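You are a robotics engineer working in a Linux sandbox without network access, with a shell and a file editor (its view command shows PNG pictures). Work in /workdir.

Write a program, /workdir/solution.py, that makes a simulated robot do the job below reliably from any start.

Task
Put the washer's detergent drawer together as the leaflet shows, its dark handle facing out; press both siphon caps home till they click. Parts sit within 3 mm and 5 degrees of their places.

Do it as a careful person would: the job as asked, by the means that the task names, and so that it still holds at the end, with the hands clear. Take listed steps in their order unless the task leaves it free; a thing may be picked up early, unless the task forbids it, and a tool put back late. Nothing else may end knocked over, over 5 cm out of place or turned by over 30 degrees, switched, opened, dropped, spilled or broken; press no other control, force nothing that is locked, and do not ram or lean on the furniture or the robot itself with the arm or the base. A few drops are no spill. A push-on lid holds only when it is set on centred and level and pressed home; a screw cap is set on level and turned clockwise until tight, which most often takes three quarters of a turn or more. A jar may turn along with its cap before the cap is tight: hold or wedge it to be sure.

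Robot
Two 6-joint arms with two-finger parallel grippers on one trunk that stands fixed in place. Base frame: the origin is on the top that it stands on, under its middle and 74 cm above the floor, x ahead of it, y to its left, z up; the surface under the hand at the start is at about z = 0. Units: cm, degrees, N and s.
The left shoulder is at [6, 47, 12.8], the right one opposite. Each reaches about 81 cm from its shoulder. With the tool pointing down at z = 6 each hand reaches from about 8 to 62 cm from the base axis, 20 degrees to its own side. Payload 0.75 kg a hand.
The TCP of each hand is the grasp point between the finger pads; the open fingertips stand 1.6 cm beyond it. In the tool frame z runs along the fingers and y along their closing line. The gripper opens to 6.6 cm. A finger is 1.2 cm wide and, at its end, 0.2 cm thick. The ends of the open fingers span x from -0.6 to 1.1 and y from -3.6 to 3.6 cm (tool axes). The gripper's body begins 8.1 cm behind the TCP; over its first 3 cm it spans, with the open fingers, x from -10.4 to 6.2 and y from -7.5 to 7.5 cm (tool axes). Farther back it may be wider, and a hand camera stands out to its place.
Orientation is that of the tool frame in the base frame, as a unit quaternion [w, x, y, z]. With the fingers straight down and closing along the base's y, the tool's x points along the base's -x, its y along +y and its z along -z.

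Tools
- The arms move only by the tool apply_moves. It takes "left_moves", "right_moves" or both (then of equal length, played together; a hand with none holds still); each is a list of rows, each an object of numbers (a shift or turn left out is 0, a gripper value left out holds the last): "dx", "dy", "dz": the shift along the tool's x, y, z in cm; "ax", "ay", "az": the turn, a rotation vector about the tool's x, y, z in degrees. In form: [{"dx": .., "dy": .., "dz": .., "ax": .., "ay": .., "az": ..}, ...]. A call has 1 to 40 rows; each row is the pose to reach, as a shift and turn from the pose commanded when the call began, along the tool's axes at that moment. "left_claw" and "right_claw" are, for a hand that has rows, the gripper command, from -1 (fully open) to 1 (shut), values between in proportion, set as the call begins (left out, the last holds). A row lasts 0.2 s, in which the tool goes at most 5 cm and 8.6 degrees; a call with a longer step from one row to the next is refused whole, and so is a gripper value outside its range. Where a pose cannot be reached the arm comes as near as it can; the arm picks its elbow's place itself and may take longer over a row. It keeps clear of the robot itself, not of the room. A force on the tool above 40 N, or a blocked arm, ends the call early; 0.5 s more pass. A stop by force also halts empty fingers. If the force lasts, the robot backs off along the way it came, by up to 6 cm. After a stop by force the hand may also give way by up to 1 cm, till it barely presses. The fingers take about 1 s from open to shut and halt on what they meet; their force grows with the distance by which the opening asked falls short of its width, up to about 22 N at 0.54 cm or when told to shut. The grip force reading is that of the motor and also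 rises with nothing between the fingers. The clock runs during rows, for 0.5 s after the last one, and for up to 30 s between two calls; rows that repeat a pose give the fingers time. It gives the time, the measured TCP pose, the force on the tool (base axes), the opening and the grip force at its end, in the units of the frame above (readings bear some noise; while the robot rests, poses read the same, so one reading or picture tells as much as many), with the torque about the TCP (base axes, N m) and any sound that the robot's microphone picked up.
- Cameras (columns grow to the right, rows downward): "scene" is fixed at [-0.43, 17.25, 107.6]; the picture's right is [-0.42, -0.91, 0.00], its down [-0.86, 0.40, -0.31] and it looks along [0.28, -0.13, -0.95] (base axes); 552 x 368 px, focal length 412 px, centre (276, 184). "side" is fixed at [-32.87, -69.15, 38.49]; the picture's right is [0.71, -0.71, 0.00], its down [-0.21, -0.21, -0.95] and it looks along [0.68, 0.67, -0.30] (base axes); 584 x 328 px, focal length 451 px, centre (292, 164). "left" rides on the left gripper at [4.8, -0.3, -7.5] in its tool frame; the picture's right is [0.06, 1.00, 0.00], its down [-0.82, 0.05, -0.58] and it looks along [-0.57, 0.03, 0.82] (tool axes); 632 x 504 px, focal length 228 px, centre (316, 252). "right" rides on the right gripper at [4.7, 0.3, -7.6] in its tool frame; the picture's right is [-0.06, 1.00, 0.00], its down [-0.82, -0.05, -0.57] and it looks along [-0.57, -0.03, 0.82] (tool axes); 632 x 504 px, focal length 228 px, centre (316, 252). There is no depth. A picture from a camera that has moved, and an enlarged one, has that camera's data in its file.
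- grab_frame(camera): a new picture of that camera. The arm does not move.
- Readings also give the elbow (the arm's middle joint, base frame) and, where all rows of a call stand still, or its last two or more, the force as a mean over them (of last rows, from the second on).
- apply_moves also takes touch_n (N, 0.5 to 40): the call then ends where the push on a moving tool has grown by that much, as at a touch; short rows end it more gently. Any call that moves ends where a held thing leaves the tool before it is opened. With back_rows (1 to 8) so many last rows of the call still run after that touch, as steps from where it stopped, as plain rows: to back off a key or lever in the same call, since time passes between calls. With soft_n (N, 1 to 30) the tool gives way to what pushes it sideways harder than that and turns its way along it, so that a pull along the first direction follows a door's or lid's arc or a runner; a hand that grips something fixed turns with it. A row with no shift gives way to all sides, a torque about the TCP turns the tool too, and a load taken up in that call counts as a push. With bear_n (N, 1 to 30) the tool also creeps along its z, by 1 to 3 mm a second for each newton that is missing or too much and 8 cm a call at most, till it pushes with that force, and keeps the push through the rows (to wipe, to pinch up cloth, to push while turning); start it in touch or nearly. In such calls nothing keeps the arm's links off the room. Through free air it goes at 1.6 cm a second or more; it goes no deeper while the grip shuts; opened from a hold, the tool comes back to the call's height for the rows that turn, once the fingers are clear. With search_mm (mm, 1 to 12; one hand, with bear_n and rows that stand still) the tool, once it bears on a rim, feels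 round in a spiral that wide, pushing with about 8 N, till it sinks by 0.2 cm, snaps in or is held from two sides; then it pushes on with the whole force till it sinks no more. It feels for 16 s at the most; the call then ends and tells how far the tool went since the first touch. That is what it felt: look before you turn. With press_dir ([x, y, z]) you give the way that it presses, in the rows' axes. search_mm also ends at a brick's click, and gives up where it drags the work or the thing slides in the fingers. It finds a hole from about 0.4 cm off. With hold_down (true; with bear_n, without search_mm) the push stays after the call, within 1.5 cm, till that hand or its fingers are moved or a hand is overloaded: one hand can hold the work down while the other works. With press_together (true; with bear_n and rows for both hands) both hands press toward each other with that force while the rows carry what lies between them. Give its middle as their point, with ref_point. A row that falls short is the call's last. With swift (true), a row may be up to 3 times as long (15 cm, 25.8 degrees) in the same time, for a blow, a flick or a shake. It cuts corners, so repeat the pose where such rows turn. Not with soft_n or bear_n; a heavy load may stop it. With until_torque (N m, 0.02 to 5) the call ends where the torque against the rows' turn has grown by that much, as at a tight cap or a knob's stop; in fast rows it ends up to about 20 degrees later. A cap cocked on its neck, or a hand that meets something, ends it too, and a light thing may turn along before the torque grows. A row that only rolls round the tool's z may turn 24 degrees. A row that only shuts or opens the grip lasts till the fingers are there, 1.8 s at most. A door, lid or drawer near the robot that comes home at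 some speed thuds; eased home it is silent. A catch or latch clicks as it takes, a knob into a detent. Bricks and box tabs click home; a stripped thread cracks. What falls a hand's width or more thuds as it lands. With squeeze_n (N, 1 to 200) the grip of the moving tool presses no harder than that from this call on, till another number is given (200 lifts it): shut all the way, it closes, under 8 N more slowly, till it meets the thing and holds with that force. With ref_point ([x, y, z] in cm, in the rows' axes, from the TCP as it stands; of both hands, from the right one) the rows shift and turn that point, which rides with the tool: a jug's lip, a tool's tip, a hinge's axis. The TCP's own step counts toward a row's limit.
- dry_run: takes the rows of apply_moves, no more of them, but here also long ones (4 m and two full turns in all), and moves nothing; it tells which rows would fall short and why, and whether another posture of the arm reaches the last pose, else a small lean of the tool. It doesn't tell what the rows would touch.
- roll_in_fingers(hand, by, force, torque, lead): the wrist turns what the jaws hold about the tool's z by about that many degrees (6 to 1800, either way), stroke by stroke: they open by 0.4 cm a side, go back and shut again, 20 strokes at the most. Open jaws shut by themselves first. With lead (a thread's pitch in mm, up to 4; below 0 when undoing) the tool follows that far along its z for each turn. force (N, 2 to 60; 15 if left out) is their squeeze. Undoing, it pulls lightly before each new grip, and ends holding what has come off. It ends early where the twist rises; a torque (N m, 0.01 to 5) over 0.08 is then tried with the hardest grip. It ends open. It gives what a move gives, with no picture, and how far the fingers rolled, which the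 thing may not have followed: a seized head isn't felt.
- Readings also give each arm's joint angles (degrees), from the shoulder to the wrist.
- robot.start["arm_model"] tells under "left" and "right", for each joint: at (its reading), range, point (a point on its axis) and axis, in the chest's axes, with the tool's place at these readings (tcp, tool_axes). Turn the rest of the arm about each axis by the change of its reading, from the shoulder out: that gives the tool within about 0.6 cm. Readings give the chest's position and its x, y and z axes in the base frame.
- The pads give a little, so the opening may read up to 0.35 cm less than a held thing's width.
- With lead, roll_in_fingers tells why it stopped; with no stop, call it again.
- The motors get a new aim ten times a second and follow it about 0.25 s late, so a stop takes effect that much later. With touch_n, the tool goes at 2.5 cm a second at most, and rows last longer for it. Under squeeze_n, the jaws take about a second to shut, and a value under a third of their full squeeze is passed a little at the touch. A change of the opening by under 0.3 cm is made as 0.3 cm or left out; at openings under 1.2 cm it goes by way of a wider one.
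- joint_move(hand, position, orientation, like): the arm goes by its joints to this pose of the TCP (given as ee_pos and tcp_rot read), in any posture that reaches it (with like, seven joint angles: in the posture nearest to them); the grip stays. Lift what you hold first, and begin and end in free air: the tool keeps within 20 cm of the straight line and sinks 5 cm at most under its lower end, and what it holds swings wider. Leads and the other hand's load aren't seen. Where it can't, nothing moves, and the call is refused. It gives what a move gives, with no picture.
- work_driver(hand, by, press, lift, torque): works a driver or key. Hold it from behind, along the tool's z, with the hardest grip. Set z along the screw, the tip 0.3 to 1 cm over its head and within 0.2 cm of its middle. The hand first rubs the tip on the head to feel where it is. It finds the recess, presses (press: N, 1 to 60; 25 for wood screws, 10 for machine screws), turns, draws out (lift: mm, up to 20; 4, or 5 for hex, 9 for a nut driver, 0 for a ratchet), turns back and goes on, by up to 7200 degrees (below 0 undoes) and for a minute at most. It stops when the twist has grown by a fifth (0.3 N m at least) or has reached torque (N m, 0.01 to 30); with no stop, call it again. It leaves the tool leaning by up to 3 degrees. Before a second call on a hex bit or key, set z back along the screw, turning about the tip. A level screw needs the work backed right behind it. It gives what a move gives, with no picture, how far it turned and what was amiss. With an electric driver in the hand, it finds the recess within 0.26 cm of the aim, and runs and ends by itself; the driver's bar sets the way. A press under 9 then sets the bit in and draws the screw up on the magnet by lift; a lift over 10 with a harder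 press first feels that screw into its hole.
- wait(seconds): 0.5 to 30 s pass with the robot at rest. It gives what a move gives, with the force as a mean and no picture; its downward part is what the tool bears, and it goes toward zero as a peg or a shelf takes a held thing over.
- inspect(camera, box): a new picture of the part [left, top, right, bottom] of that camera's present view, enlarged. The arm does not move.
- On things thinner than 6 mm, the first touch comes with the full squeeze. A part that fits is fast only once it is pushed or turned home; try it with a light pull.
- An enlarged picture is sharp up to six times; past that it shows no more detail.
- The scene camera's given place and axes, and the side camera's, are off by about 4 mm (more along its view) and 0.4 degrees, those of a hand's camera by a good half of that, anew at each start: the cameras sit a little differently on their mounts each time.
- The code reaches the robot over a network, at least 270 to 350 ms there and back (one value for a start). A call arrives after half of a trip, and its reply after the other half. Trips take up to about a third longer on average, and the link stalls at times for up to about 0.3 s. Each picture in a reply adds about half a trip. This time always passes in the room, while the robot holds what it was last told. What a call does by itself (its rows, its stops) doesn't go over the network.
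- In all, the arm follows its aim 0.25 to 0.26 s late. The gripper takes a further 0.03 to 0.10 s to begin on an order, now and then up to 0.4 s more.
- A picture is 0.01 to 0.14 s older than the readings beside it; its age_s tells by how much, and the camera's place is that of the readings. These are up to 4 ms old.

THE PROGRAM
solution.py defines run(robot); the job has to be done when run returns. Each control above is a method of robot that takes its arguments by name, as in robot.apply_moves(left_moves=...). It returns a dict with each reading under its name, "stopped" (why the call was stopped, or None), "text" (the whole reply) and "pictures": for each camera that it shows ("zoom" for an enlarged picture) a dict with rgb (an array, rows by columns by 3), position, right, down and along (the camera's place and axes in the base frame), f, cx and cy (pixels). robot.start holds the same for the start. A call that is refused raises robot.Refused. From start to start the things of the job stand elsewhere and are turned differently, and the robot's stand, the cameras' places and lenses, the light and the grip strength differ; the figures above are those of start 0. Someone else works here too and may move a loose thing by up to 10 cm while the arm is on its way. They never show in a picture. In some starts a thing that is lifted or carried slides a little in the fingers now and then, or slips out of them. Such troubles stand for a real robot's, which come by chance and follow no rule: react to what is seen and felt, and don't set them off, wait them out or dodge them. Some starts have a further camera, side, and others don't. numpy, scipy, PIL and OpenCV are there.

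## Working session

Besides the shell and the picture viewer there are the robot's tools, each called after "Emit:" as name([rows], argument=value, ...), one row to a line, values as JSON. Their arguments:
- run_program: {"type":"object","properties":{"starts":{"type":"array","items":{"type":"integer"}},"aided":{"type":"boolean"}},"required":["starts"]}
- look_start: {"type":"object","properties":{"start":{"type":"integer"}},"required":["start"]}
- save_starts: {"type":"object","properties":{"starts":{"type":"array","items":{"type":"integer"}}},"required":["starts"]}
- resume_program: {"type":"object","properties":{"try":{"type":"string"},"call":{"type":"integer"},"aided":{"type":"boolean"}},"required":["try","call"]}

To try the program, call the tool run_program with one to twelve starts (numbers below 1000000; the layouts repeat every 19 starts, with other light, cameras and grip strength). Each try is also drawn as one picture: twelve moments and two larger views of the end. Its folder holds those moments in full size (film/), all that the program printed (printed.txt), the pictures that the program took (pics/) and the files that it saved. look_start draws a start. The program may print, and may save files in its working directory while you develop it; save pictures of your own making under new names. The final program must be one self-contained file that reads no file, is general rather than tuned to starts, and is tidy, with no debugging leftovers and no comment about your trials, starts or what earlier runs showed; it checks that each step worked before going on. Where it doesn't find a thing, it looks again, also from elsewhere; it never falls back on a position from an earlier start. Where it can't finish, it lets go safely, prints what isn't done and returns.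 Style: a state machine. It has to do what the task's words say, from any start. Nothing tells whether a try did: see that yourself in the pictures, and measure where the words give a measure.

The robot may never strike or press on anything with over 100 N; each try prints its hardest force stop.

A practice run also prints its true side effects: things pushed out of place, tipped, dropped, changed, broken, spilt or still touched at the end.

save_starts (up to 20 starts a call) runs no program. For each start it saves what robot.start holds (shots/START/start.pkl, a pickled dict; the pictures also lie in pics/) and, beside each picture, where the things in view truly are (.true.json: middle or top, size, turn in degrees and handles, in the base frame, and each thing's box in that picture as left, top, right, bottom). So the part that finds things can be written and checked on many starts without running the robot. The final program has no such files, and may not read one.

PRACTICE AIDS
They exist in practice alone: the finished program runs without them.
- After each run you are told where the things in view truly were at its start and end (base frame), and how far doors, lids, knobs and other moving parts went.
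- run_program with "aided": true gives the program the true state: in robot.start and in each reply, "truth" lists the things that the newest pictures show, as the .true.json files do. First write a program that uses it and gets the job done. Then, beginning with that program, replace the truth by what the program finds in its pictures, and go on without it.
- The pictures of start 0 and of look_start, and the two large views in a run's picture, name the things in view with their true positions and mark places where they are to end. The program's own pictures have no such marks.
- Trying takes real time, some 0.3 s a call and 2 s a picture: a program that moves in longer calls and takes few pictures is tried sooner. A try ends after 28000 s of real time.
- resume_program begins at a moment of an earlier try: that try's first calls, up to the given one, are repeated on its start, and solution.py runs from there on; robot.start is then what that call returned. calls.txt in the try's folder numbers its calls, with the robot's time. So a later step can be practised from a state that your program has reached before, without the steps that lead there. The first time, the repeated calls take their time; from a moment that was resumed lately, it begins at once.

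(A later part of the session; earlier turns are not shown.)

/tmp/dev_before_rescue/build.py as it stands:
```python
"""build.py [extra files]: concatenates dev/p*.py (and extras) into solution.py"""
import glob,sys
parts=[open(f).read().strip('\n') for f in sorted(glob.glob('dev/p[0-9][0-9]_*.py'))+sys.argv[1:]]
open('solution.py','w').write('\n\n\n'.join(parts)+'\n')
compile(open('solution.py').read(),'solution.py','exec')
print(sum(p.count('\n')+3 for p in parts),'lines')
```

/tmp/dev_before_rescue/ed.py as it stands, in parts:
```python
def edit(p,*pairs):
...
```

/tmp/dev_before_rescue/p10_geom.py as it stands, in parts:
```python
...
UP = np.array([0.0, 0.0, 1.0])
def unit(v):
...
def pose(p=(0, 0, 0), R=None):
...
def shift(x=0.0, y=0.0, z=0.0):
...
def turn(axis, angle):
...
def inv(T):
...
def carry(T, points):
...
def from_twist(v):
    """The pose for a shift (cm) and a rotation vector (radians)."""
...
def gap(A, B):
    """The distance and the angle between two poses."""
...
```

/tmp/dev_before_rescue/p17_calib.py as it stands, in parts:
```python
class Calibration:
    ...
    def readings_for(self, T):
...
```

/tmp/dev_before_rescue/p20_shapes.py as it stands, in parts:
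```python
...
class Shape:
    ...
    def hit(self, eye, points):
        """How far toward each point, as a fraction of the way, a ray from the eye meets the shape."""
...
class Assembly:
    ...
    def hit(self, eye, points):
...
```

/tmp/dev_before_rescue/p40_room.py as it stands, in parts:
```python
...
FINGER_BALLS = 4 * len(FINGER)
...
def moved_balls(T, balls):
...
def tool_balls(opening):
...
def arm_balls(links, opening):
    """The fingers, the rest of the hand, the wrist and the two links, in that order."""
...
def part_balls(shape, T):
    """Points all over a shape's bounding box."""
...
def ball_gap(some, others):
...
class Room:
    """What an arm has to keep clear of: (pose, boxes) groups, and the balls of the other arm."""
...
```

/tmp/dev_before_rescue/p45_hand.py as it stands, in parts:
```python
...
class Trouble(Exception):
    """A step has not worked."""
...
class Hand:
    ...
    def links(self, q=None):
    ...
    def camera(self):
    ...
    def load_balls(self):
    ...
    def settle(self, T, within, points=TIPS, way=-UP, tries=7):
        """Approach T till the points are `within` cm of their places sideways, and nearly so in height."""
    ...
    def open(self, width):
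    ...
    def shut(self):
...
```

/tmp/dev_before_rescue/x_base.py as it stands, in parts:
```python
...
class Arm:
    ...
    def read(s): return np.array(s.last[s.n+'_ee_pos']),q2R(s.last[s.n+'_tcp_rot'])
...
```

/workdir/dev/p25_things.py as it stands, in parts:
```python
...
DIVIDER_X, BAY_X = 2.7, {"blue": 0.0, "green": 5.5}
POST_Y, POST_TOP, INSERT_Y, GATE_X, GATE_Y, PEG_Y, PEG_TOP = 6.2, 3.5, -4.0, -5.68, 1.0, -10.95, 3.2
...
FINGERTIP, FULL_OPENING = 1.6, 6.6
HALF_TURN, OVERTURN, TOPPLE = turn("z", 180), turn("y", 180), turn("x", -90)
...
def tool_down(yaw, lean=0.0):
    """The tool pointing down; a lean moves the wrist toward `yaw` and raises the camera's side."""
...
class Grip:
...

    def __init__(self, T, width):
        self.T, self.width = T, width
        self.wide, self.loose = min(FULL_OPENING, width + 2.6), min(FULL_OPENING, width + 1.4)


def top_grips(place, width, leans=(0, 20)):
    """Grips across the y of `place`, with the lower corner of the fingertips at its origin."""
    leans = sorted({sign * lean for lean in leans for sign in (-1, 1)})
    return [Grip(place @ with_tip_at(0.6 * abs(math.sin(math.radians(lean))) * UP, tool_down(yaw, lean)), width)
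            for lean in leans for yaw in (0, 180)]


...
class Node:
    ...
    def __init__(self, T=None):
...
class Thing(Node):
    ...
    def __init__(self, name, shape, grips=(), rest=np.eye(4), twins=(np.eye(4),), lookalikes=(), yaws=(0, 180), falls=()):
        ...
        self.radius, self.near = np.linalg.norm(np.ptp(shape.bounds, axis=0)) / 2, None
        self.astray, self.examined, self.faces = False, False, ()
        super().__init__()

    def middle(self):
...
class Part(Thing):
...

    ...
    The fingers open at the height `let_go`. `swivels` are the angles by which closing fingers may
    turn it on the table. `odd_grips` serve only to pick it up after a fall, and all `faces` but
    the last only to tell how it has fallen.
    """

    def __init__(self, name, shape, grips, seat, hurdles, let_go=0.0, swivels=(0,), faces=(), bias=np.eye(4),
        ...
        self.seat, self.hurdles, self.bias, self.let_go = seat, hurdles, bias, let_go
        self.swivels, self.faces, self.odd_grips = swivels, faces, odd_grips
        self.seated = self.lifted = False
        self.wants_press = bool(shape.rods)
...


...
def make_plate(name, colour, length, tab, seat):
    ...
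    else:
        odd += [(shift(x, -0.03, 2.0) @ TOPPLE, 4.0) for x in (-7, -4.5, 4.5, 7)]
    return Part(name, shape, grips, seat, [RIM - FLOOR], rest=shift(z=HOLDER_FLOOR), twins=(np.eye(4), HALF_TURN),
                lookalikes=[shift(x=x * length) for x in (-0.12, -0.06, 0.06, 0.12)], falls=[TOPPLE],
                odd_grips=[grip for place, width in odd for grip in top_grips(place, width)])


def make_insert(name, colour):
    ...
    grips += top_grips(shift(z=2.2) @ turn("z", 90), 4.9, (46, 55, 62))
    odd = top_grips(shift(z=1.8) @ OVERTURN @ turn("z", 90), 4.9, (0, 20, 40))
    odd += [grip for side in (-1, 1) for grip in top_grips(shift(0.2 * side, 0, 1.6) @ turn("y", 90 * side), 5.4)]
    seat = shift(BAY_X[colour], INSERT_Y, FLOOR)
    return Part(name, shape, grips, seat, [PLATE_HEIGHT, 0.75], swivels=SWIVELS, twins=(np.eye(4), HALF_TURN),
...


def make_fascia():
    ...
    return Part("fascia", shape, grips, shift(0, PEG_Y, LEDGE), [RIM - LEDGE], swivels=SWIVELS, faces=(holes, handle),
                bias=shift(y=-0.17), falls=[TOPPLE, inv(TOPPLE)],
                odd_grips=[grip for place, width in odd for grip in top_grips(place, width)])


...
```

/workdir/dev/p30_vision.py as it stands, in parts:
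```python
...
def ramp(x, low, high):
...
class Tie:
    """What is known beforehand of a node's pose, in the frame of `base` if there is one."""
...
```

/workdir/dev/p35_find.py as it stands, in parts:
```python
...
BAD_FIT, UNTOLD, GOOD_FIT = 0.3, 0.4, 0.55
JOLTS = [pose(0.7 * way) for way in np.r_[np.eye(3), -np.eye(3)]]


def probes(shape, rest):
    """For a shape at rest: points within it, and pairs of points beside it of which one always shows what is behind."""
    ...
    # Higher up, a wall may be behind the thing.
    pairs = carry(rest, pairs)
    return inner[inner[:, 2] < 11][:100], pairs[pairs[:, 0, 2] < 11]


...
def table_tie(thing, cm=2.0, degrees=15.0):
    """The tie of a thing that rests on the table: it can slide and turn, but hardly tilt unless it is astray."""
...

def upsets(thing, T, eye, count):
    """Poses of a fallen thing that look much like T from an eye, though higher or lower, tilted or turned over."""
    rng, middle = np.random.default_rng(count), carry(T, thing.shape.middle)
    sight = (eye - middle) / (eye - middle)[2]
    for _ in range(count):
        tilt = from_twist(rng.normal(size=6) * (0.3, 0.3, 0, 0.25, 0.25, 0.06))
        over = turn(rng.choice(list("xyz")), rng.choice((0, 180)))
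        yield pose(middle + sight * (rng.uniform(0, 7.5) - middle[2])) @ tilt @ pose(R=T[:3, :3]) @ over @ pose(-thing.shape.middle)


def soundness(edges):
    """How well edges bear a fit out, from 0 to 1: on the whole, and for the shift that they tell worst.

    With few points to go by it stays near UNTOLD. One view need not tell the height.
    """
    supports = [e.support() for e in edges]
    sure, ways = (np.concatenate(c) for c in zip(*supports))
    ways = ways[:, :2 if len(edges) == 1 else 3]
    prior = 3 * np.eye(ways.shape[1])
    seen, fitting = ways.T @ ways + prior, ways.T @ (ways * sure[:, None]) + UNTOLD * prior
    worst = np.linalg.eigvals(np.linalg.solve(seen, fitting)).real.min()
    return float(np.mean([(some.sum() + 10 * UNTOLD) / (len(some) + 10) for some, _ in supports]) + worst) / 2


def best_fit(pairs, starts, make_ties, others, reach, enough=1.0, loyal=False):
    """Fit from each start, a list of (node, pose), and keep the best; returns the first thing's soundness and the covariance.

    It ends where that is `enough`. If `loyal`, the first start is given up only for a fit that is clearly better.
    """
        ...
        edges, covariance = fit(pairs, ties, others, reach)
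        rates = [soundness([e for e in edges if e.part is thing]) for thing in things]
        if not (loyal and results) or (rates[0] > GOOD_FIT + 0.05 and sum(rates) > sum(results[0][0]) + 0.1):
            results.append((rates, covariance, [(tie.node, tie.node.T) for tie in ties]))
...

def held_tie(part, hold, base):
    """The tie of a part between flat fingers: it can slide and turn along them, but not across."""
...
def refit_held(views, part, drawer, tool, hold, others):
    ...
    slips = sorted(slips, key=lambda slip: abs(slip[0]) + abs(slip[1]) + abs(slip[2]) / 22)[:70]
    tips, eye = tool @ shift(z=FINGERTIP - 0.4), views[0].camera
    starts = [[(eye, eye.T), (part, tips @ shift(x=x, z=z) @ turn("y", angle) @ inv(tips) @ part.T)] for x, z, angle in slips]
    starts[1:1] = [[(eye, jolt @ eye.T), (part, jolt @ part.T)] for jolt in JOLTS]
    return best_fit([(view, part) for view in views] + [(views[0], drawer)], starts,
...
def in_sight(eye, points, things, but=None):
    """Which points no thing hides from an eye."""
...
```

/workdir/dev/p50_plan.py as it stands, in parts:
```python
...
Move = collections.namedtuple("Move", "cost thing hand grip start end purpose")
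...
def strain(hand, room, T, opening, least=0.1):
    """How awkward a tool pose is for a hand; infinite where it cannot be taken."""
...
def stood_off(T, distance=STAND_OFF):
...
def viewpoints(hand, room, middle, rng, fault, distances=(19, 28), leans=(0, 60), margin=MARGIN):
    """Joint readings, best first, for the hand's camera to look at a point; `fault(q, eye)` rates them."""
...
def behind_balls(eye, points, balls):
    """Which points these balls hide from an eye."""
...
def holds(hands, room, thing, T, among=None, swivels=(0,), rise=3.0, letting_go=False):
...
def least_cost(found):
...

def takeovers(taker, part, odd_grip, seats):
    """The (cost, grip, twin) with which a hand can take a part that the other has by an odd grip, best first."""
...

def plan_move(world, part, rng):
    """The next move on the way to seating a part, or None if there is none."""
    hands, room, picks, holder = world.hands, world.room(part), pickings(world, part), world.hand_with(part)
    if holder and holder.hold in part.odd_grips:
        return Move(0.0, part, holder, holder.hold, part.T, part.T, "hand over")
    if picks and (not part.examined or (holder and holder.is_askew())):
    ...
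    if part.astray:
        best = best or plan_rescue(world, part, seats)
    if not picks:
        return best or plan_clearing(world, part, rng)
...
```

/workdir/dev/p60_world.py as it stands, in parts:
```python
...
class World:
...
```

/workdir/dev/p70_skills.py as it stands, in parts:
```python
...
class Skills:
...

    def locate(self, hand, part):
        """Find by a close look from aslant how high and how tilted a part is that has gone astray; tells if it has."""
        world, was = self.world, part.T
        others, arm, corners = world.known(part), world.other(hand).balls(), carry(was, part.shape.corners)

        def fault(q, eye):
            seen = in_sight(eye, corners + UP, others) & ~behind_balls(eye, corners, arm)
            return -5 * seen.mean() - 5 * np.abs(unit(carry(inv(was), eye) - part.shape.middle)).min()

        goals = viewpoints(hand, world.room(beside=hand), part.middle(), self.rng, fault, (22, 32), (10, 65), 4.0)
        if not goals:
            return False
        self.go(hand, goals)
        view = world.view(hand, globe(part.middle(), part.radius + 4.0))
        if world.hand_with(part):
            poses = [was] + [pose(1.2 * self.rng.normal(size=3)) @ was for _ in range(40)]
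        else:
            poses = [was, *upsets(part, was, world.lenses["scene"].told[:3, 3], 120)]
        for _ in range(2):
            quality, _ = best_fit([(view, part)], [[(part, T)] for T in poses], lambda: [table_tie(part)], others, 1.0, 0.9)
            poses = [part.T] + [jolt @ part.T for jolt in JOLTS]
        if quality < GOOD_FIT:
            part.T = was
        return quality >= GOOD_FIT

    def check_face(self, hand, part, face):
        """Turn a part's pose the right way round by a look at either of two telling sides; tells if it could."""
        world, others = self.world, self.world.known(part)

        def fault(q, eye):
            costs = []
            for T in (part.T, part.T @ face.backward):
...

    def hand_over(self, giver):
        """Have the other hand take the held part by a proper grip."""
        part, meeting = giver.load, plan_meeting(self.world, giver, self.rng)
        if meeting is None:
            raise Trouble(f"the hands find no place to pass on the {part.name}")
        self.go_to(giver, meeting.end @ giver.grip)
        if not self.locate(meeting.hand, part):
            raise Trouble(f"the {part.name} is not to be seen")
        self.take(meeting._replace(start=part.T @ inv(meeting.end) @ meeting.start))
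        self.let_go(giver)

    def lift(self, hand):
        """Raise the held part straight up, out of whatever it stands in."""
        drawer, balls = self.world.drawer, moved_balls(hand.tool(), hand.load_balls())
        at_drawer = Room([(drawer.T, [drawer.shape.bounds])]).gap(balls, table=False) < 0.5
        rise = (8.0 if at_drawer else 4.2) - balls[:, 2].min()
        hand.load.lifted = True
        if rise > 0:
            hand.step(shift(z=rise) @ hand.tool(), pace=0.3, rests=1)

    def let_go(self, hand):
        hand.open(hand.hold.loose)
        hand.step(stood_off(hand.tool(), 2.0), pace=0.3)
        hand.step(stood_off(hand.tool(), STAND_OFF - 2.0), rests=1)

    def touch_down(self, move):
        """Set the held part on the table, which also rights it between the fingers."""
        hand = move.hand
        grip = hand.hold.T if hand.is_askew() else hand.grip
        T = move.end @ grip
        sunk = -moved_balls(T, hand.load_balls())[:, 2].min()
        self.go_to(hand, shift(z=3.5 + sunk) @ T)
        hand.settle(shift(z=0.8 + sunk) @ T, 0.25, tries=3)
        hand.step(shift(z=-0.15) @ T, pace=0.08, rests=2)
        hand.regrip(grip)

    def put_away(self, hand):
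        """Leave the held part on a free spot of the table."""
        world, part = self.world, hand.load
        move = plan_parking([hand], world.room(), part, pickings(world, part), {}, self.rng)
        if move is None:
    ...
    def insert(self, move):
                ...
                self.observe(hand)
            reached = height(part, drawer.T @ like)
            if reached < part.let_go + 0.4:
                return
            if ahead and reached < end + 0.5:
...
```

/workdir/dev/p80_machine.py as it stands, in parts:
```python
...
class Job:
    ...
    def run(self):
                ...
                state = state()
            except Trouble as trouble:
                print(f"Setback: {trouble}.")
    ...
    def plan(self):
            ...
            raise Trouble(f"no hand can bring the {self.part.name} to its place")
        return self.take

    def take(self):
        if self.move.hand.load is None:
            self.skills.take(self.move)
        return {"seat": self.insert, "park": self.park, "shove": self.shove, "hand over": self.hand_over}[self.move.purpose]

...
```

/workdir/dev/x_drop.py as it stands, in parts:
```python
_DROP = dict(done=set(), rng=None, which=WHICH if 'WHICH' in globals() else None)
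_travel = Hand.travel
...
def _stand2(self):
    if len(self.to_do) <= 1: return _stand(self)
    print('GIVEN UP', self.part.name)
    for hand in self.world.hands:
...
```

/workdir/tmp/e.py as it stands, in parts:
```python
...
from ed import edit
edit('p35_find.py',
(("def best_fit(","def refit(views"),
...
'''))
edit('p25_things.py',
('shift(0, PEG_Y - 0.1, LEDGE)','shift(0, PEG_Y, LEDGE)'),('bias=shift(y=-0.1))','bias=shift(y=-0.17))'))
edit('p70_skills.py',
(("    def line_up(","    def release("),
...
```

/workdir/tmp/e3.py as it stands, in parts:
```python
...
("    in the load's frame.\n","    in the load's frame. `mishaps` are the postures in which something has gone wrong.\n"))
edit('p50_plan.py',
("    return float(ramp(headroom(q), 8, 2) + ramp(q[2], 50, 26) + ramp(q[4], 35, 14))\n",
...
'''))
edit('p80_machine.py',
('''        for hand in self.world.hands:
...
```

```bash
cd /workdir && cp -r dev /tmp/dev_029 && python - <<'E'
import sys; sys.path.insert(0,'dev')
from ed import edit
edit('p25_things.py',
("""    def __init__(self, T, width):
        self.T, self.width = T, width
        self.wide, self.loose = min(FULL_OPENING, width + 2.6), min(FULL_OPENING, width + 1.4)
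""","""    def __init__(self, T, width, play=2.6):
        self.T, self.width = T, width
        self.wide, self.loose = min(FULL_OPENING, width + play), min(FULL_OPENING, width + min(play, 1.4))
"""),
("def top_grips(place, width, leans=(0, 20)):","def top_grips(place, width, leans=(0, 20), play=2.6):"),
("""tool_down(yaw, lean)), width)
            for lean in leans for yaw in (0, 180)]
""","""tool_down(yaw, lean)), width, play)
            for lean in leans for yaw in (0, 180)]
"""),
("""        self.astray, self.examined, self.faces = False, False, ()
""","""        self.core = shape.boxes[0].mean(0) * UP
        self.astray, self.examined, self.faces = False, False, ()
"""),
("""        self.swivels, self.faces, self.odd_grips = swivels, faces, odd_grips
""","""        self.swivels, self.faces = swivels, faces
        self.odd_grips = [grip for place, width in odd_grips for grip in top_grips(place, width, (0, 20, 35), 1.2)]
"""),
("""turn it on the table. `odd_grips` serve only to pick it up after a fall, and all `faces` but
    the last only to tell how it has fallen.""","""turn it on the table. `odd_grips` (place, width) serve only to pick it up after a fall, and
    all `faces` but the last only to tell how it has fallen."""),
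("""falls=[TOPPLE],
                odd_grips=[grip for place, width in odd for grip in top_grips(place, width)])
""","""falls=[TOPPLE], odd_grips=odd)
"""),
("for x in (-7, -4.5, 4.5, 7)]","for x in (-8.5, -6.5, -4.5, 4.5, 6.5, 8.5)]"),
(("    odd = top_grips(shift(z=1.8) @ OVERTURN","    seat = shift(BAY_X[colour], INSERT_Y"),
"""    odd = [(shift(z=1.8) @ OVERTURN @ turn("z", 90), 4.9)]
    odd += [(shift(0.2 * side, 0, 1.6) @ turn("y", 90 * side), 5.4) for side in (-1, 1)]
"""),
("""falls=[TOPPLE, inv(TOPPLE)],
                odd_grips=[grip for place, width in odd for grip in top_grips(place, width)])
""","""falls=[TOPPLE, inv(TOPPLE)], odd_grips=odd)
"""),
)
edit('p35_find.py',
("""    pairs = carry(rest, pairs)
    return inner[inner[:, 2] < 11][:100], pairs[pairs[:, 0, 2] < 11]
""","""    pairs, top = carry(rest, pairs), inner[:, 2].min() + 11
    return inner[inner[:, 2] < top][:100], pairs[pairs[:, 0, 2] < top]
"""),
("""JOLTS = [pose(0.7 * way) for way in np.r_[np.eye(3), -np.eye(3)]]
""","""JOLTS = [pose(0.7 * way) for way in np.r_[np.eye(3), -np.eye(3)]]
QUARTER_TURNS = [pose(R=R) for R in Rotation.create_group("O").as_matrix()]
"""),
(("def upsets(","def soundness("),'''def upsets(thing, T, eye, count):
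    """Poses of a fallen thing that look much like T from an eye, though higher or lower, tilted or turned over."""
    rng, core = np.random.default_rng(count), carry(T, thing.core)
    sight = (eye - core) / (eye - core)[2]
    for _ in range(count):
        tilt = from_twist(rng.normal(size=6) * (0.3, 0.3, 0, 0.25, 0.25, 0.06))
        over = turn(rng.choice(list("xyz")), rng.choice((0, 180)))
        yield pose(core + sight * (rng.uniform(0, 7.5) - core[2])) @ tilt @ pose(R=T[:3, :3]) @ over @ pose(-thing.core)


def slipped(T, tool, x, z, angle):
    """The pose T of a held thing once it has slid and turned between the fingertips of a tool."""
    tips = tool @ shift(z=FINGERTIP - 0.4)
    return tips @ shift(x=x, z=z) @ turn("y", angle) @ inv(tips) @ T


def overlaps(thing, others):
    """Whether a thing would lie within the table or another thing, even if it were a little higher."""
    points = carry(shift(z=0.5) @ thing.T, thing.core + 0.8 * (probes(thing.body, np.eye(4))[0] - thing.core))
    within = points[:, 2] < 0
    for other in others:
        if other is not thing:
            local = carry(inv(other.T), points)[:, None]
            within |= ((local > other.shape.boxes[:, 0]) & (local < other.shape.boxes[:, 1])).all(2).any(1)
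    return within.mean() > 0.03


'''),
("""        rates = [soundness([e for e in edges if e.part is thing]) for thing in things]
""","""        rates = [0.0 if thing.astray and overlaps(thing, others) else soundness([e for e in edges if e.part is thing])
                 for thing in things]
"""),
("""    tips, eye = tool @ shift(z=FINGERTIP - 0.4), views[0].camera
    starts = [[(eye, eye.T), (part, tips @ shift(x=x, z=z) @ turn("y", angle) @ inv(tips) @ part.T)] for x, z, angle in slips]
""","""    eye = views[0].camera
    starts = [[(eye, eye.T), (part, slipped(part.T, tool, *slip))] for slip in slips]
"""),
("def held_tie(",'''def refit_astray(views, part, poses, others):
    """Fit a part that may lie in any of these ways, or be turned over from the best of them."""
    cameras = [(view.camera, view.camera.T) for view in views[1:]]
    for _ in range(2):
        quality, _ = best_fit([(view, part) for view in views], [cameras + [(part, T)] for T in poses],
                              lambda: [table_tie(part)] + [Tie(camera, 0.12, 0.15) for camera, _ in cameras], others, 1.0)
        poses = [part.T @ pose(part.core) @ over @ pose(-part.core) for over in QUARTER_TURNS]
        poses += [jolt @ part.T for jolt in JOLTS]
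    return quality


def held_tie('''),
)
edit('p50_plan.py',
(("def takeovers(","def plan_move("),'''def takeovers(taker, part, tool, width, seats):
    """The (cost, grip, twin) with which a hand can take a part from a tool that holds it across a width, best first."""
    def swept(T, opening):
        return np.concatenate([moved_balls(stood_off(T, distance), tool_balls(opening)) for distance in (0, 2, 4)])

    giver, found = swept(tool, width), []
    for grip, twin in itertools.product(part.grips, part.twins):
        free = ball_gap(giver, swept(twin @ grip.T, grip.wide))
        if free > 0.5:
            found.append((seats.get((taker, grip), [8.0])[0] + 3 * ramp(free, 2.5, 0.5), grip, twin))
    return sorted(found, key=lambda item: item[0])


def plan_rescue(world, part, seats):
    """A move that picks up a fallen part by an odd grip, for the other hand to take it over."""
    picks = holds(world.hands, world.room(part), part, part.T, itertools.product(world.hands, part.odd_grips))
    return cheapest(Move(cost + onward + abs(grip.T[0, 3]) / 3, part, hand, grip, T, T, "hand over")
                    for (hand, grip), (cost, T) in picks.items()
                    for onward, *_ in takeovers(world.other(hand), part, grip.T, grip.width, seats)[:1])


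def plan_meeting(world, giver, places):
    """A move by which the other hand takes over a held part in the air; its `end` is the best of these places."""
    part, taker, room = giver.load, world.other(giver), world.room()
    options = takeovers(taker, part, giver.grip, giver.hold.width, seat_holds([taker], room, part, world.drawer.T))[:8]
    moves = []
    for T in places:
        tool = T @ giver.grip
        cost = strain(giver, room, tool, FULL_OPENING, 2.0)
        if cost == math.inf or room.gap(part_balls(part.shape, T)) < 3:
            continue
        cost += strain(giver, room, stood_off(tool), FULL_OPENING, 2.0) + tool[2, 2]
        beside = Room(room.groups, arm_balls(giver.calibration.links(giver.calibration.readings_for(tool)), 0)[FINGER_BALLS:])
        for onward, grip, twin in options:
            aim = T @ twin @ grip.T
            more = sum(strain(taker, beside, place, grip.wide, 0.5) for place in (aim, stood_off(aim))) + aim[2, 2]
            if cost + more < math.inf:
                moves.append(Move(cost + more + onward, part, taker, grip, T @ twin, T, "hand over"))
        if len(moves) > 150:
            break
    return cheapest(moves)


def plan_drag(world, part, rng):
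    """A slide of a fallen part under the shut fingertips, to where there is room to pick it up."""
    room, core, moves = world.room(part), carry(part.T, part.core), []
    ray = carry(inv(part.T), np.array([core + 10 * UP, core]))
    top = core + (10.5 - 10 * min(1.0, part.shape.hit(ray[0], ray[1:])[0])) * UP
    grips = [grip for yaw in (0, 45, 90, 135) for grip in top_grips(inv(part.T) @ pose(top) @ turn("z", yaw), 0.0, play=0.0)]
    picks = holds(world.hands, room, part, part.T, itertools.product(world.hands, grips), rise=0)
    floor = min(0.3, room.gap(part_balls(part.shape, part.T), table=False) - 0.1)
    for _ in range(400 if picks else 0):
        step = rng.uniform(2, 12) * turn("z", rng.uniform(0, 360))[:3, 0]
        gaps = [room.gap(part_balls(part.shape, pose(t * step) @ part.T), table=False) for t in np.linspace(0.1, 1, 10)]
        if min(gaps) > floor and gaps[-1] > max(gaps[0], 0) + 0.5:
            move = best_move(part, picks, holds(world.hands, room, part, pose(step) @ part.T, picks, rise=0), "drag")
            if move:
                moves.append(move._replace(cost=move.cost + np.linalg.norm(step) / 5 - 2 * min(gaps[-1], 5)))
        if len(moves) == 25:
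            break
    return cheapest(moves)


'''),
("""        best = best or plan_rescue(world, part, seats)
""","""        best = best or plan_rescue(world, part, seats) or (not holder and plan_drag(world, part, rng))
"""),
("""    if holder and holder.hold in part.odd_grips:
""","""    if holder and holder.hold not in part.grips:
"""),
)
edit('p70_skills.py',
(("    def locate(","    def check_face("),'''    def locate(self, hand, part):
        """Find by close looks from two sides how a part lies that has gone astray; tells if it could."""
        world, was, holder, views = self.world, part.T, self.world.hand_with(part), []
        others, arm = world.known(part), world.other(hand).balls()
        if holder:
            poses = [slipped(was, holder.tool(), 0, z, angle) for z in (0, 0.8) for angle in range(-90, 91, 6)]
        else:
            poses = [was, *upsets(part, was, world.lenses["scene"].told[:3, 3], 100)]

        def fault(q, eye):
            corners, way = carry(part.T, part.shape.corners), unit(eye - part.middle())
            seen = in_sight(eye, corners + UP, others) & ~behind_balls(eye, corners, arm)
            alike = sum(way @ unit(view.camera.T[:3, 3] - part.middle()) for view in views)
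            return 5 * (alike - seen.mean() - np.abs(way @ part.T[:3, :3]).min())

        for _ in range(2):
            goals = viewpoints(hand, world.room(beside=hand), part.middle(), self.rng, fault, (22, 32), (10, 65), 4.0)
            if not goals:
                break
            self.go(hand, goals)
            views.append(world.view(hand, globe(part.middle(), part.radius + (7.0 if holder else 4.0))))
            quality = refit_astray(views, part, poses, others)
            poses.insert(0, part.T)
            if quality < GOOD_FIT:
                part.T = was
            elif len(views) == 2:
                return True
        part.T = was
        return False

'''),
(("    def hand_over(","    def let_go("),'''    def hand_over(self, giver):
        """Have the other hand take the held part by a proper grip. On the way it may swing in the fingertips."""
        world, part, taker = self.world, giver.load, self.world.other(giver)
        for _ in range(3):
            places = (pose(self.rng.uniform((20, -18, 18), (42, 18, 34)), attitude) @ pose(-part.shape.middle)
                      for attitude in Rotation.from_quat(self.rng.normal(size=(8000, 4))).as_matrix())
            meeting = plan_meeting(world, giver, places)
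            if meeting is None:
                break
            self.go_home(taker)
            self.go_to(giver, meeting.end @ giver.grip)
            if not self.locate(taker, part):
                raise Trouble(f"the {part.name} is not to be seen")
            giver.grip = inv(part.T) @ giver.tool()
            meeting = plan_meeting(world, giver, [part.T])
            if meeting:
                self.take(meeting)
                return self.let_go(giver)
        raise Trouble(f"the hands find no place to pass on the {part.name}")

    def drag(self, move):
        """Slide a fallen part over the table under the shut fingertips."""
        hand, part = move.hand, move.thing
        start, end = move.start @ move.grip.T, move.end @ move.grip.T
        self.go_home(self.world.other(hand))
        hand.shut()
        self.go_to(hand, stood_off(start))
        self.look([hand], part)
        hand.settle(start, 0.3, hand.TIPS[:1], tries=3)
        hand.step(shift(z=-1.1) @ start, pace=0.08, rests=2)
        hand.step(shift(z=-1.1) @ end, pace=0.15, rests=1)
        hand.step(shift(z=4.0) @ end, pace=0.3, rests=1)
        part.T, part.examined = move.end, False

    def lift(self, hand):
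        """Raise the held part straight up, out of whatever it stands in. If the drawer comes along, leave it be."""
        world, part, start = self.world, hand.load, hand.tool()
        balls = moved_balls(start, hand.load_balls())
        inside = Room([(world.drawer.T, [world.drawer.body.bounds])]).gap(balls, table=False)
        rise = (8.0 if inside < 2.5 else 4.2) - balls[:, 2].min()
        part.lifted = True
        if rise > 0:
            hand.step(shift(z=rise) @ start, pace=0.3, rests=1)
        if inside < 0.3 and rise > 3.0:
            try:
                self.look([hand], world.drawer)
            except Trouble:
                hand.step(start, pace=0.15, rests=1)
                self.let_go(hand)
                world.lose(part)
                raise

'''),
("""            reached = height(part, drawer.T @ like)
            if reached < part.let_go + 0.4:
""","""            reached, too_deep = height(part, drawer.T @ like), hand.hold.T[2, 3] - hand.grip[2, 3]
            if reached < part.let_go + 0.4 + np.clip(too_deep - 0.5, 0, 1):
"""),
)
edit('p80_machine.py',
("""        if self.move.hand.load is None:
            self.skills.take(self.move)
""","""        if self.move.hand.load is None:
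            self.skills.take(self.move)
"""),
("""        return self.take

""","""        return self.drag if self.move.purpose == "drag" else self.take

    def drag(self):
        self.skills.drag(self.move)
        return self.survey

"""),
("            except Trouble as trouble:","            except (Trouble, np.linalg.LinAlgError, cv2.error) as trouble:"),
)
E
grep -n "self.boxes\|self.bounds\|self.solid\b" dev/p20_shapes.py | head -12; python - <<'E'
s=open('/workdir/dev/x_drop.py').read()
s=s.replace("which=WHICH if 'WHICH' in globals() else None","which=('divider', 'gate', 'insert', 'fascia')")
s=s.replace("    if len(self.to_do) <= 1: return _stand(self)\n","    if len(self.to_do) <= 1 or _over(): return _stand(self)\n")
s+='''def _over(): return time.time() - _S['t0'] > 3000 or _S['calls'] > 1150
_survey = Job.survey
def _survey2(self):
    return self.stand_down if _over() else _survey(self)
Job.survey = _survey2
MOST_SETBACKS = 4
_wrap(Skills, 'drag', lambda s, r, m: 'TRUE %s' % _true(m.thing), lambda s, m: 'DRAG %s by %s TRUE %s' % (_mv(m), (m.end - m.start)[:3, 3], _true(m.thing)))
'''
open('/workdir/dev/x_drop.py','w').write(s)
E
python dev/build.py dev/x_debug.py dev/x_drop.py
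```

```text
25:        self.solid = np.array(list(blocks) + list(hiders)).reshape(-1, 2, 3)
26:        self.boxes = np.array(list(self.solid) + [slab(x, y, 2 * r, 2 * r, a, b) for x, y, r, a, b in rods])
27:        self.bounds = np.array([self.boxes[:, 0].min(0), self.boxes[:, 1].max(0)])
28:        self.middle = self.bounds.mean(0)
31:        self.corners = np.array([c for box in self.solid for c in itertools.product(*box.T)] + rims)
43:        p, boxes = points[:, None], np.array(list(self.solid) + self.blanks)
122:        for lo, hi in self.solid:
138:        return ((p > self.solid[:, 0]) & (p < self.solid[:, 1])).all(2).any(1)
146:        self.boxes = np.concatenate([np.sort(carry(T, shape.boxes), 1) for shape, T in self.members])
148:        self.bounds, self.middle = np.array([self.corners.min(0), self.corners.max(0)]), body.middle
2548 lines
```

```bash
cd /workdir && python - <<'E'
import sys; sys.path.insert(0,'dev')
from ed import edit
edit('p70_skills.py',
("""        inside = Room([(world.drawer.T, [world.drawer.body.bounds])]).gap(balls, table=False)
        rise = (8.0 if inside < 2.5 else 4.2) - balls[:, 2].min()
""","""        at_drawer = Room([(world.drawer.T, [world.drawer.shape.bounds])]).gap(balls, table=False) < 0.5
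        rise = (8.0 if at_drawer else 4.2) - balls[:, 2].min()
"""),
("        if inside < 0.3 and rise > 3.0:","        if at_drawer and rise > 3.5:"))
E
python dev/build.py dev/x_debug.py dev/x_drop.py
cat > dev/t47.py <<'E'
from t12 import *
rng=np.random.default_rng(1)
for i in eval(sys.argv[1]):
    w=tworld(i,65.0)
    for p in w.parts:
        if p.name in ('blue cap','green cap','left divider','bleach insert'): w.join(p); continue
        for k,f in enumerate(p.falls[:2]):
            s=''; t0=time.time()
            for rep in range(4):
                while True:
                    T=shift(rng.uniform(10,45),rng.uniform(-25,25))@turn('z',rng.uniform(0,360))@f
                    if 0<w.room(p).gap(part_balls(p.shape,T),table=False)<1.5: break
                p.T,p.astray,p.lifted=T,True,True; s+=' |'
                for n in range(3):
                    m=plan_move(w,p,rng)
                    s+=' '+('NONE' if not m else '%s %s %s%.1f'%(m.purpose[:4],m.thing.name[:3],m.hand.side[0],m.cost))
                    if not m or m.purpose!='drag': break
                    p.T=m.end
                if m and m.purpose=='hand over':
                    h=m.hand; h.load,h.hold,h.grip=p,m.grip,m.grip.T
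                    mm=plan_meeting(w,h,(pose(rng.uniform((20, -18, 18), (42, 18, 34)), a) @ pose(-p.shape.middle) for a in Rotation.from_quat(rng.normal(size=(8000, 4))).as_matrix()))
                    s+=' w%.1f > '%m.grip.width+('NONE' if mm is None else '%.1f'%mm.cost)
                    h.load=h.hold=h.grip=None
            print(i,p.name,k,s,'%.0fs'%(time.time()-t0),flush=True)
        w.join(p)
E
(timeout 550 python dev/t47.py "[3]" > tmp/a.txt 2>&1 & timeout 550 python dev/t47.py "[7]" > tmp/b.txt 2>&1; wait; cat tmp/a.txt tmp/b.txt)
```

```text
2548 lines
3 right divider 0  | hand rig r2.5 w4.0 > -1.4 | hand rig l3.0 w4.0 > -1.1 | hand rig r1.7 w4.0 > -1.2 | hand rig r2.6 w4.0 > -1.4 4s
3 gate 0  | hand gat r0.2 w4.8 > -1.3 | hand gat r0.1 w4.8 > -1.2 | drag gat r-3.5 hand gat r0.1 w4.8 > -1.3 | hand gat r1.2 w4.8 > -0.6 5s
3 softener insert 0  | park sof l5.1 | park sof l5.0 | drag sof r-5.2 park sof r4.5 | hand sof r2.1 w4.9 > -0.5 6s
3 softener insert 1  | hand sof l0.8 w5.4 > -1.1 | drag sof r-8.6 park sof r4.6 | park sof l4.3 | park sof r4.5 5s
3 fascia 0  | hand fas l3.1 w6.0 > -0.9 | hand fas r2.1 w6.0 > -0.9 | hand fas l2.1 w6.0 > -0.9 | hand fas r2.9 w6.0 > -0.9 3s
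3 fascia 1  | hand fas r4.1 w6.0 > -0.1 | hand fas r2.9 w6.0 > -1.2 | hand fas r2.1 w6.0 > -0.9 | hand fas r2.1 w6.0 > -0.9 3s
7 right divider 0  | hand rig l1.9 w4.0 > -1.4 | hand rig r2.7 w4.0 > -0.3 | hand rig l1.7 w4.0 > -1.2 | hand rig l1.7 w4.0 > -1.1 4s
7 gate 0  | hand gat l0.1 w4.8 > -1.3 | hand gat r0.8 w4.8 > -0.9 | hand gat l0.1 w4.8 > -1.3 | drag gat r-8.3 hand gat r0.3 w4.8 > -1.1 3s
7 softener insert 0  | park sof r5.7 | drag sof r-8.7 drag sof r-8.9 drag sof r-9.1 | park sof r5.4 | drag sof r-8.7 park sof r6.8 13s
7 softener insert 1  | park sof r4.4 | hand sof r0.8 w5.4 > -1.1 | park sof l5.0 | park sof r4.6 3s
7 fascia 0  | hand fas r4.0 w6.0 > 0.0 | drag fas l-8.4 drag fas l-8.9 NONE | hand fas l9.8 w6.0 > 6.7 | drag fas r-4.8 drag fas r-8.6 NONE 9s
7 fascia 1  | hand fas l9.8 w6.0 > 6.7 | drag fas l-8.1 NONE | hand fas r3.0 w6.0 > -0.5 | hand fas l9.7 w6.0 > 7.0 4s
```

```bash
cd /workdir && python - <<'E'
import sys; sys.path.insert(0,'dev')
from ed import edit
edit('p50_plan.py',
("""            move = best_move(part, picks, holds(world.hands, room, part, pose(step) @ part.T, picks, rise=0), "drag")
            if move:
                moves.append(move._replace(cost=move.cost + np.linalg.norm(step) / 5 - 2 * min(gaps[-1], 5)))
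""","""            end = pose(step) @ part.T
            move = best_move(part, picks, holds(hands, room, part, end, picks, rise=0), "drag")
            if move:
                onward = min(12, least_cost(holds(hands, room, part, end, itertools.product(hands, part.odd_grips))))
                moves.append(move._replace(cost=move.cost + onward + np.linalg.norm(step) / 5 - min(gaps[-1], 5)))
"""),
("    room, core, moves = world.room(part), carry(part.T, part.core), []","    hands, room, core, moves = world.hands, world.room(part), carry(part.T, part.core), []"),
("    picks = holds(world.hands, room, part, part.T, itertools.product(world.hands, grips), rise=0)","    picks = holds(hands, room, part, part.T, itertools.product(hands, grips), rise=0)"),
("        if min(gaps) > floor and gaps[-1] > max(gaps[0], 0) + 0.5:","        if min(gaps) > floor and gaps[-1] > 1.0:"),
("rng.uniform(2, 12)","rng.uniform(2, 15)"),
)
E
python dev/build.py dev/x_debug.py dev/x_drop.py; timeout 550 python dev/t47.py "[7]"
```

```text
2550 lines
7 right divider 0  | hand rig l1.9 w4.0 > -1.4 | hand rig r2.7 w4.0 > -0.3 | hand rig l1.7 w4.0 > -1.2 | hand rig l1.7 w4.0 > -1.1 3s
7 gate 0  | hand gat l0.1 w4.8 > -1.3 | hand gat r0.8 w4.8 > -0.9 | hand gat l0.1 w4.8 > -1.3 | drag gat r-3.1 hand gat r0.3 w4.8 > -1.1 4s
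7 softener insert 0  | park sof r4.6 | drag sof l1.2 hand sof r3.0 w4.9 > -0.5 | park sof l4.4 | park sof l4.7 5s
7 softener insert 1  | hand sof r0.8 w5.4 > -1.1 | hand sof r1.5 w5.4 > -0.9 | hand sof r1.6 w5.4 > -1.0 | drag sof r-3.7 hand sof r0.8 w5.4 > -1.1 5s
7 fascia 0  | hand fas r5.2 w6.0 > 1.4 | hand fas l9.8 w6.0 > 6.7 | hand fas l9.8 w6.0 > 6.8 | drag fas r-1.9 hand fas r3.9 w6.0 > -0.4 4s
7 fascia 1  | hand fas l9.7 w6.0 > 7.3 | hand fas r2.6 w6.0 > -0.4 | hand fas r2.6 w6.0 > -0.4 | hand fas l9.7 w6.0 > 7.0 3s
```

Emit:
run_program(starts=[113,3,5,7,12,14,9,17], aided=true)

```text
start 113: the program ran to its end; ended at 2381 s after 871 calls; force stops 0; side effects: none; picture: runs/030_start113/film.png
truly, at the start (base frame, cm): detergent drawer body middle [24.3, -2.8, 2.2], turned 90.0 degrees; divider wall middle [14.4, 24.4, 3.7], turned -113.0 degrees; divider wall middle [10.9, 16.2, 3.7], turned -113.0 degrees; liquid gate middle [12.6, 20.3, 3.7], turned -113.0 degrees; softener insert middle [27.0, -18.5, 2.9], turned -86.0 degrees; bleach insert middle [29.5, -37.5, 2.9], turned 80.0 degrees; drawer fascia middle [16.5, -27.5, 3.0], turned -92.0 degrees; blue siphon cap middle [10.6, -21.8, 1.1], turned -132.0 degrees; green siphon cap middle [49.1, -28.9, 1.1], turned 97.0 degrees; leaflet middle [49.1, -2.0, 13.3], turned -90.0 degrees; slotted holder middle [12.6, 20.3, 1.1], turned -113.0 degrees
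truly, at the end (base frame, cm): detergent drawer body middle [25.8, 0.1, 2.2], turned 87.0 degrees; divider wall middle [25.0, 2.8, 3.3], turned -93.0 degrees; divider wall middle [24.8, -2.6, 3.3], turned 87.0 degrees; liquid gate middle [28.7, 18.2, 0.2], turned 168.0 degrees; softener insert middle [27.0, -18.5, 2.9], turned -86.0 degrees; bleach insert middle [29.5, -37.5, 2.9], turned 80.0 degrees; drawer fascia middle [28.2, -29.0, 3.0], turned -16.0 degrees; blue siphon cap middle [18.6, 0.4, 3.2], turned -13.0 degrees; green siphon cap middle [18.9, 5.9, 3.2], turned -22.0 degrees; slotted holder middle [12.7, 20.6, 1.1], turned -113.0 degrees
calls 871 real 3011 seated 4

start 3: the program ran to its end; ended at 2003 s after 867 calls; force stops 0; side effects: none; picture: runs/030_start3/film.png
truly, at the start (base frame, cm): detergent drawer body middle [32.4, 1.2, 2.2], turned 87.0 degrees; divider wall middle [33.2, 24.5, 3.7], turned -87.0 degrees; divider wall middle [33.6, 15.5, 3.7], turned -87.0 degrees; liquid gate middle [33.4, 20.0, 3.7], turned -87.0 degrees; softener insert middle [39.4, -13.7, 2.9], turned -175.0 degrees; bleach insert middle [30.6, -18.6, 2.9], turned -66.0 degrees; drawer fascia middle [11.5, -27.6, 3.0], turned -9.0 degrees; blue siphon cap middle [26.8, -32.1, 1.1], turned 149.0 degrees; green siphon cap middle [42.6, -26.1, 1.1], turned 12.0 degrees; slotted holder middle [33.4, 20.0, 1.1], turned -87.0 degrees; leaflet middle [56.8, -1.6, 13.3], turned -91.0 degrees
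truly, at the end (base frame, cm): detergent drawer body middle [19.3, -0.4, 2.2], turned 94.0 degrees; divider wall middle [34.1, -27.5, 0.2], turned 120.0 degrees; divider wall middle [19.7, 0.6, 2.5], turned -86.0 degrees; liquid gate middle [33.4, 20.0, 3.7], turned -87.0 degrees; softener insert middle [39.4, -13.7, 2.9], turned -175.0 degrees; bleach insert middle [30.6, -18.6, 2.9], turned -66.0 degrees; drawer fascia middle [11.5, -27.6, 3.0], turned -9.0 degrees; blue siphon cap middle [12.1, -0.9, 3.2], turned 51.0 degrees; green siphon cap middle [11.7, 4.6, 3.2], turned -37.0 degrees; slotted holder middle [33.4, 20.0, 1.1], turned -87.0 degrees
calls 867 real 3155 seated 2

start 5: the program ran to its end; ended at 1968 s after 811 calls; force stops 0; side effects: none; picture: runs/030_start5/film.png
truly, at the start (base frame, cm): detergent drawer body middle [36.2, 3.2, 2.2], turned -96.0 degrees; divider wall middle [40.1, 28.6, 3.7], turned -100.0 degrees; divider wall middle [38.6, 19.7, 3.7], turned -100.0 degrees; liquid gate middle [39.3, 24.1, 3.7], turned -100.0 degrees; softener insert middle [34.7, -13.4, 2.9], turned -97.0 degrees; bleach insert middle [32.7, -20.8, 2.9], turned 95.0 degrees; drawer fascia middle [23.5, -21.4, 3.0], turned -109.0 degrees; blue siphon cap middle [48.5, -22.8, 1.1], turned 62.0 degrees; green siphon cap middle [45.7, -11.8, 1.1], turned 114.0 degrees; slotted holder middle [39.3, 24.1, 1.1], turned -100.0 degrees; leaflet middle [64.4, 6.3, 13.3], turned -90.0 degrees
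truly, at the end (base frame, cm): detergent drawer body middle [36.3, 4.7, 2.2], turned -96.0 degrees; divider wall middle [37.7, 7.3, 3.3], turned 84.0 degrees; divider wall middle [39.7, 15.8, 0.2], turned -95.0 degrees; liquid gate middle [37.2, 10.0, 0.6], turned 168.0 degrees; softener insert middle [33.3, 5.1, 3.3], turned 84.0 degrees; bleach insert middle [32.8, -0.3, 3.3], turned -96.0 degrees; drawer fascia middle [26.3, 5.8, 3.8], turned -96.0 degrees; blue siphon cap middle [43.5, 3.9, 3.2], turned -108.0 degrees; green siphon cap middle [42.9, -1.6, 3.2], turned -104.0 degrees; slotted holder middle [39.4, 24.9, 1.1], turned -97.0 degrees
calls 811 real 2472 seated 5

start 7: the program ran to its end; ended at 2022 s after 853 calls; force stops 0; side effects: none; picture: runs/030_start7/film.png
truly, at the start (base frame, cm): detergent drawer body middle [27.5, -2.3, 2.2], turned -103.0 degrees; divider wall middle [29.0, 23.5, 3.7], turned -107.0 degrees; divider wall middle [26.3, 14.9, 3.7], turned -107.0 degrees; liquid gate middle [27.6, 19.2, 3.7], turned -107.0 degrees; softener insert middle [2.8, -11.3, 2.9], turned -64.0 degrees; bleach insert middle [54.5, -28.1, 2.9], turned 136.0 degrees; drawer fascia middle [28.1, -31.1, 3.0], turned -87.0 degrees; blue siphon cap middle [35.2, -18.9, 1.1], turned -103.0 degrees; green siphon cap middle [42.4, -25.8, 1.1], turned -82.0 degrees; slotted holder middle [27.6, 19.2, 1.1], turned -107.0 degrees
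truly, at the end (base frame, cm): detergent drawer body middle [28.7, -4.6, 2.2], turned -108.0 degrees; divider wall middle [28.9, -7.5, 3.3], turned -108.0 degrees; divider wall middle [30.6, -2.3, 3.3], turned -108.0 degrees; liquid gate middle [32.5, 0.3, 3.3], turned 162.0 degrees; softener insert middle [25.9, -3.6, 3.3], turned -108.0 degrees; bleach insert middle [24.2, -9.0, 3.3], turned -108.0 degrees; drawer fascia middle [19.1, -1.6, 3.8], turned -108.0 degrees; blue siphon cap middle [35.6, -6.8, 3.2], turned -73.0 degrees; green siphon cap middle [33.9, -12.0, 3.2], turned -25.0 degrees; slotted holder middle [27.7, 19.5, 1.1], turned -108.0 degrees
calls 853 real 2608 seated 8

start 12: the program ran to its end; ended at 1978 s after 814 calls; force stops 1, the hardest at 43 N; side effects: none; picture: runs/030_start12/film.png
truly, at the start (base frame, cm): detergent drawer body middle [33.3, 3.0, 2.2], turned -95.0 degrees; divider wall middle [27.2, 25.7, 3.7], turned -86.0 degrees; divider wall middle [27.9, 16.7, 3.7], turned -86.0 degrees; liquid gate middle [27.5, 21.2, 3.7], turned -86.0 degrees; softener insert middle [48.1, -23.3, 2.9], turned -109.0 degrees; bleach insert middle [31.1, -16.2, 2.9], turned -180.0 degrees; drawer fascia middle [13.2, -13.3, 3.0], turned 10.0 degrees; blue siphon cap middle [42.6, -11.9, 1.1], turned -10.0 degrees; green siphon cap middle [31.2, -27.6, 1.1], turned 158.0 degrees; slotted holder middle [27.5, 21.2, 1.1], turned -86.0 degrees; leaflet middle [61.4, 7.9, 13.3], turned -83.0 degrees
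truly, at the end (base frame, cm): detergent drawer body middle [33.2, 2.3, 2.2], turned -96.0 degrees; divider wall middle [29.0, 36.2, 0.2], turned 105.0 degrees; divider wall middle [34.0, -0.4, 3.3], turned 84.0 degrees; liquid gate middle [38.8, 6.2, 0.6], turned 107.0 degrees; softener insert middle [30.3, 2.7, 3.3], turned 84.0 degrees; bleach insert middle [29.8, -2.9, 3.3], turned 84.0 degrees; drawer fascia middle [18.0, 5.0, 1.1], turned -87.0 degrees; blue siphon cap middle [40.4, 1.6, 3.2], turned -96.0 degrees; green siphon cap middle [39.9, -3.9, 3.2], turned -64.0 degrees; slotted holder middle [27.4, 21.6, 1.1], turned -85.0 degrees
calls 814 real 2568 seated 5

start 14: the program ran to its end; ended at 2146 s after 884 calls; force stops 0; side effects: none; picture: runs/030_start14/film.png
truly, at the start (base frame, cm): detergent drawer body middle [28.9, 11.0, 2.2], turned -89.0 degrees; divider wall middle [27.7, 34.1, 3.7], turned -90.0 degrees; divider wall middle [27.7, 25.1, 3.7], turned -90.0 degrees; liquid gate middle [27.7, 29.6, 3.7], turned -90.0 degrees; softener insert middle [27.4, -7.0, 2.9], turned 158.0 degrees; bleach insert middle [7.4, -9.2, 2.9], turned -54.0 degrees; drawer fascia middle [34.8, -29.1, 3.0], turned 4.0 degrees; blue siphon cap middle [10.9, -17.6, 1.1], turned 46.0 degrees; green siphon cap middle [52.9, -21.8, 1.1], turned -163.0 degrees; leaflet middle [57.5, 9.2, 13.3], turned -86.0 degrees; slotted holder middle [27.7, 29.6, 1.1], turned -90.0 degrees
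truly, at the end (base frame, cm): detergent drawer body middle [31.1, 14.0, 2.2], turned -94.0 degrees; divider wall middle [31.5, 18.1, 8.1], turned -100.0 degrees; divider wall middle [31.6, 11.5, 6.9], turned -91.0 degrees; liquid gate middle [25.7, 14.9, 3.5], turned -88.0 degrees; softener insert middle [23.4, 34.5, 2.9], turned 87.0 degrees; bleach insert middle [7.4, -9.2, 2.9], turned -54.0 degrees; drawer fascia middle [34.8, -29.1, 3.0], turned 4.0 degrees; blue siphon cap middle [38.4, 13.6, 3.2], turned -82.0 degrees; green siphon cap middle [38.0, 8.1, 3.2], turned -84.0 degrees; slotted holder middle [32.7, 14.0, 4.9], turned -98.0 degrees
calls 884 real 3041 seated 2

start 9: the program ran to its end; ended at 2054 s after 860 calls; force stops 0; side effects: none; picture: runs/030_start9/film.png
truly, at the start (base frame, cm): detergent drawer body middle [21.8, -2.0, 2.2], turned -77.0 degrees; divider wall middle [24.0, 25.5, 3.7], turned -97.0 degrees; divider wall middle [22.8, 16.6, 3.7], turned -97.0 degrees; liquid gate middle [23.4, 21.1, 3.7], turned -97.0 degrees; softener insert middle [44.6, -13.2, 2.9], turned -84.0 degrees; bleach insert middle [33.0, -34.9, 2.9], turned 53.0 degrees; drawer fascia middle [19.8, -29.8, 3.0], turned -124.0 degrees; blue siphon cap middle [36.8, 16.3, 1.1], turned -70.0 degrees; green siphon cap middle [36.2, -25.2, 1.1], turned 118.0 degrees; slotted holder middle [23.4, 21.1, 1.1], turned -97.0 degrees; leaflet middle [59.2, 7.0, 13.3], turned -90.0 degrees
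truly, at the end (base frame, cm): detergent drawer body middle [22.6, -1.7, 2.2], turned -76.0 degrees; divider wall middle [23.9, 25.5, 3.7], turned -97.0 degrees; divider wall middle [23.5, 11.7, 0.5], turned -84.0 degrees; liquid gate middle [23.4, 21.0, 3.7], turned -97.0 degrees; softener insert middle [26.5, -3.3, 3.1], turned -33.0 degrees; bleach insert middle [21.0, -7.8, 3.3], turned -76.0 degrees; drawer fascia middle [12.8, -4.1, 3.8], turned -76.0 degrees; blue siphon cap middle [29.6, 0.0, 3.2], turned -68.0 degrees; green siphon cap middle [31.0, -5.3, 3.2], turned -70.0 degrees; slotted holder middle [23.4, 21.0, 1.1], turned -97.0 degrees
calls 860 real 2909 seated 4

start 17: the program ran to its end; ended at 1866 s after 852 calls; force stops 1, the hardest at 40 N; side effects: none; picture: runs/030_start17/film.png
truly, at the start (base frame, cm): detergent drawer body middle [32.8, -0.6, 2.2], turned 91.0 degrees; divider wall middle [29.8, 31.3, 3.7], turned -76.0 degrees; divider wall middle [32.0, 22.6, 3.7], turned -76.0 degrees; liquid gate middle [30.9, 27.0, 3.7], turned -76.0 degrees; softener insert middle [50.0, -16.1, 2.9], turned 13.0 degrees; bleach insert middle [61.2, -21.1, 2.9], turned 160.0 degrees; drawer fascia middle [24.0, -22.7, 3.0], turned 22.0 degrees; blue siphon cap middle [38.4, -29.5, 1.1], turned -15.0 degrees; green siphon cap middle [42.8, -15.3, 1.1], turned -71.0 degrees; slotted holder middle [30.9, 27.0, 1.1], turned -76.0 degrees; leaflet middle [62.2, 13.9, 13.3], turned -84.0 degrees
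truly, at the end (base frame, cm): detergent drawer body middle [33.0, -1.6, 2.2], turned 90.0 degrees; divider wall middle [32.0, -4.4, 3.3], turned -90.0 degrees; divider wall middle [34.1, 11.7, 0.2], turned -81.0 degrees; liquid gate middle [11.9, -4.7, 2.4], turned -40.0 degrees; softener insert middle [36.0, -1.7, 3.3], turned -90.0 degrees; bleach insert middle [36.0, 3.9, 3.3], turned 90.0 degrees; drawer fascia middle [43.1, -1.7, 3.8], turned 90.0 degrees; blue siphon cap middle [25.8, -1.6, 3.2], turned -31.0 degrees; green siphon cap middle [25.8, 4.0, 3.2], turned -51.0 degrees; slotted holder middle [30.6, 27.5, 1.1], turned -76.0 degrees
calls 852 real 2430 seated 6
```

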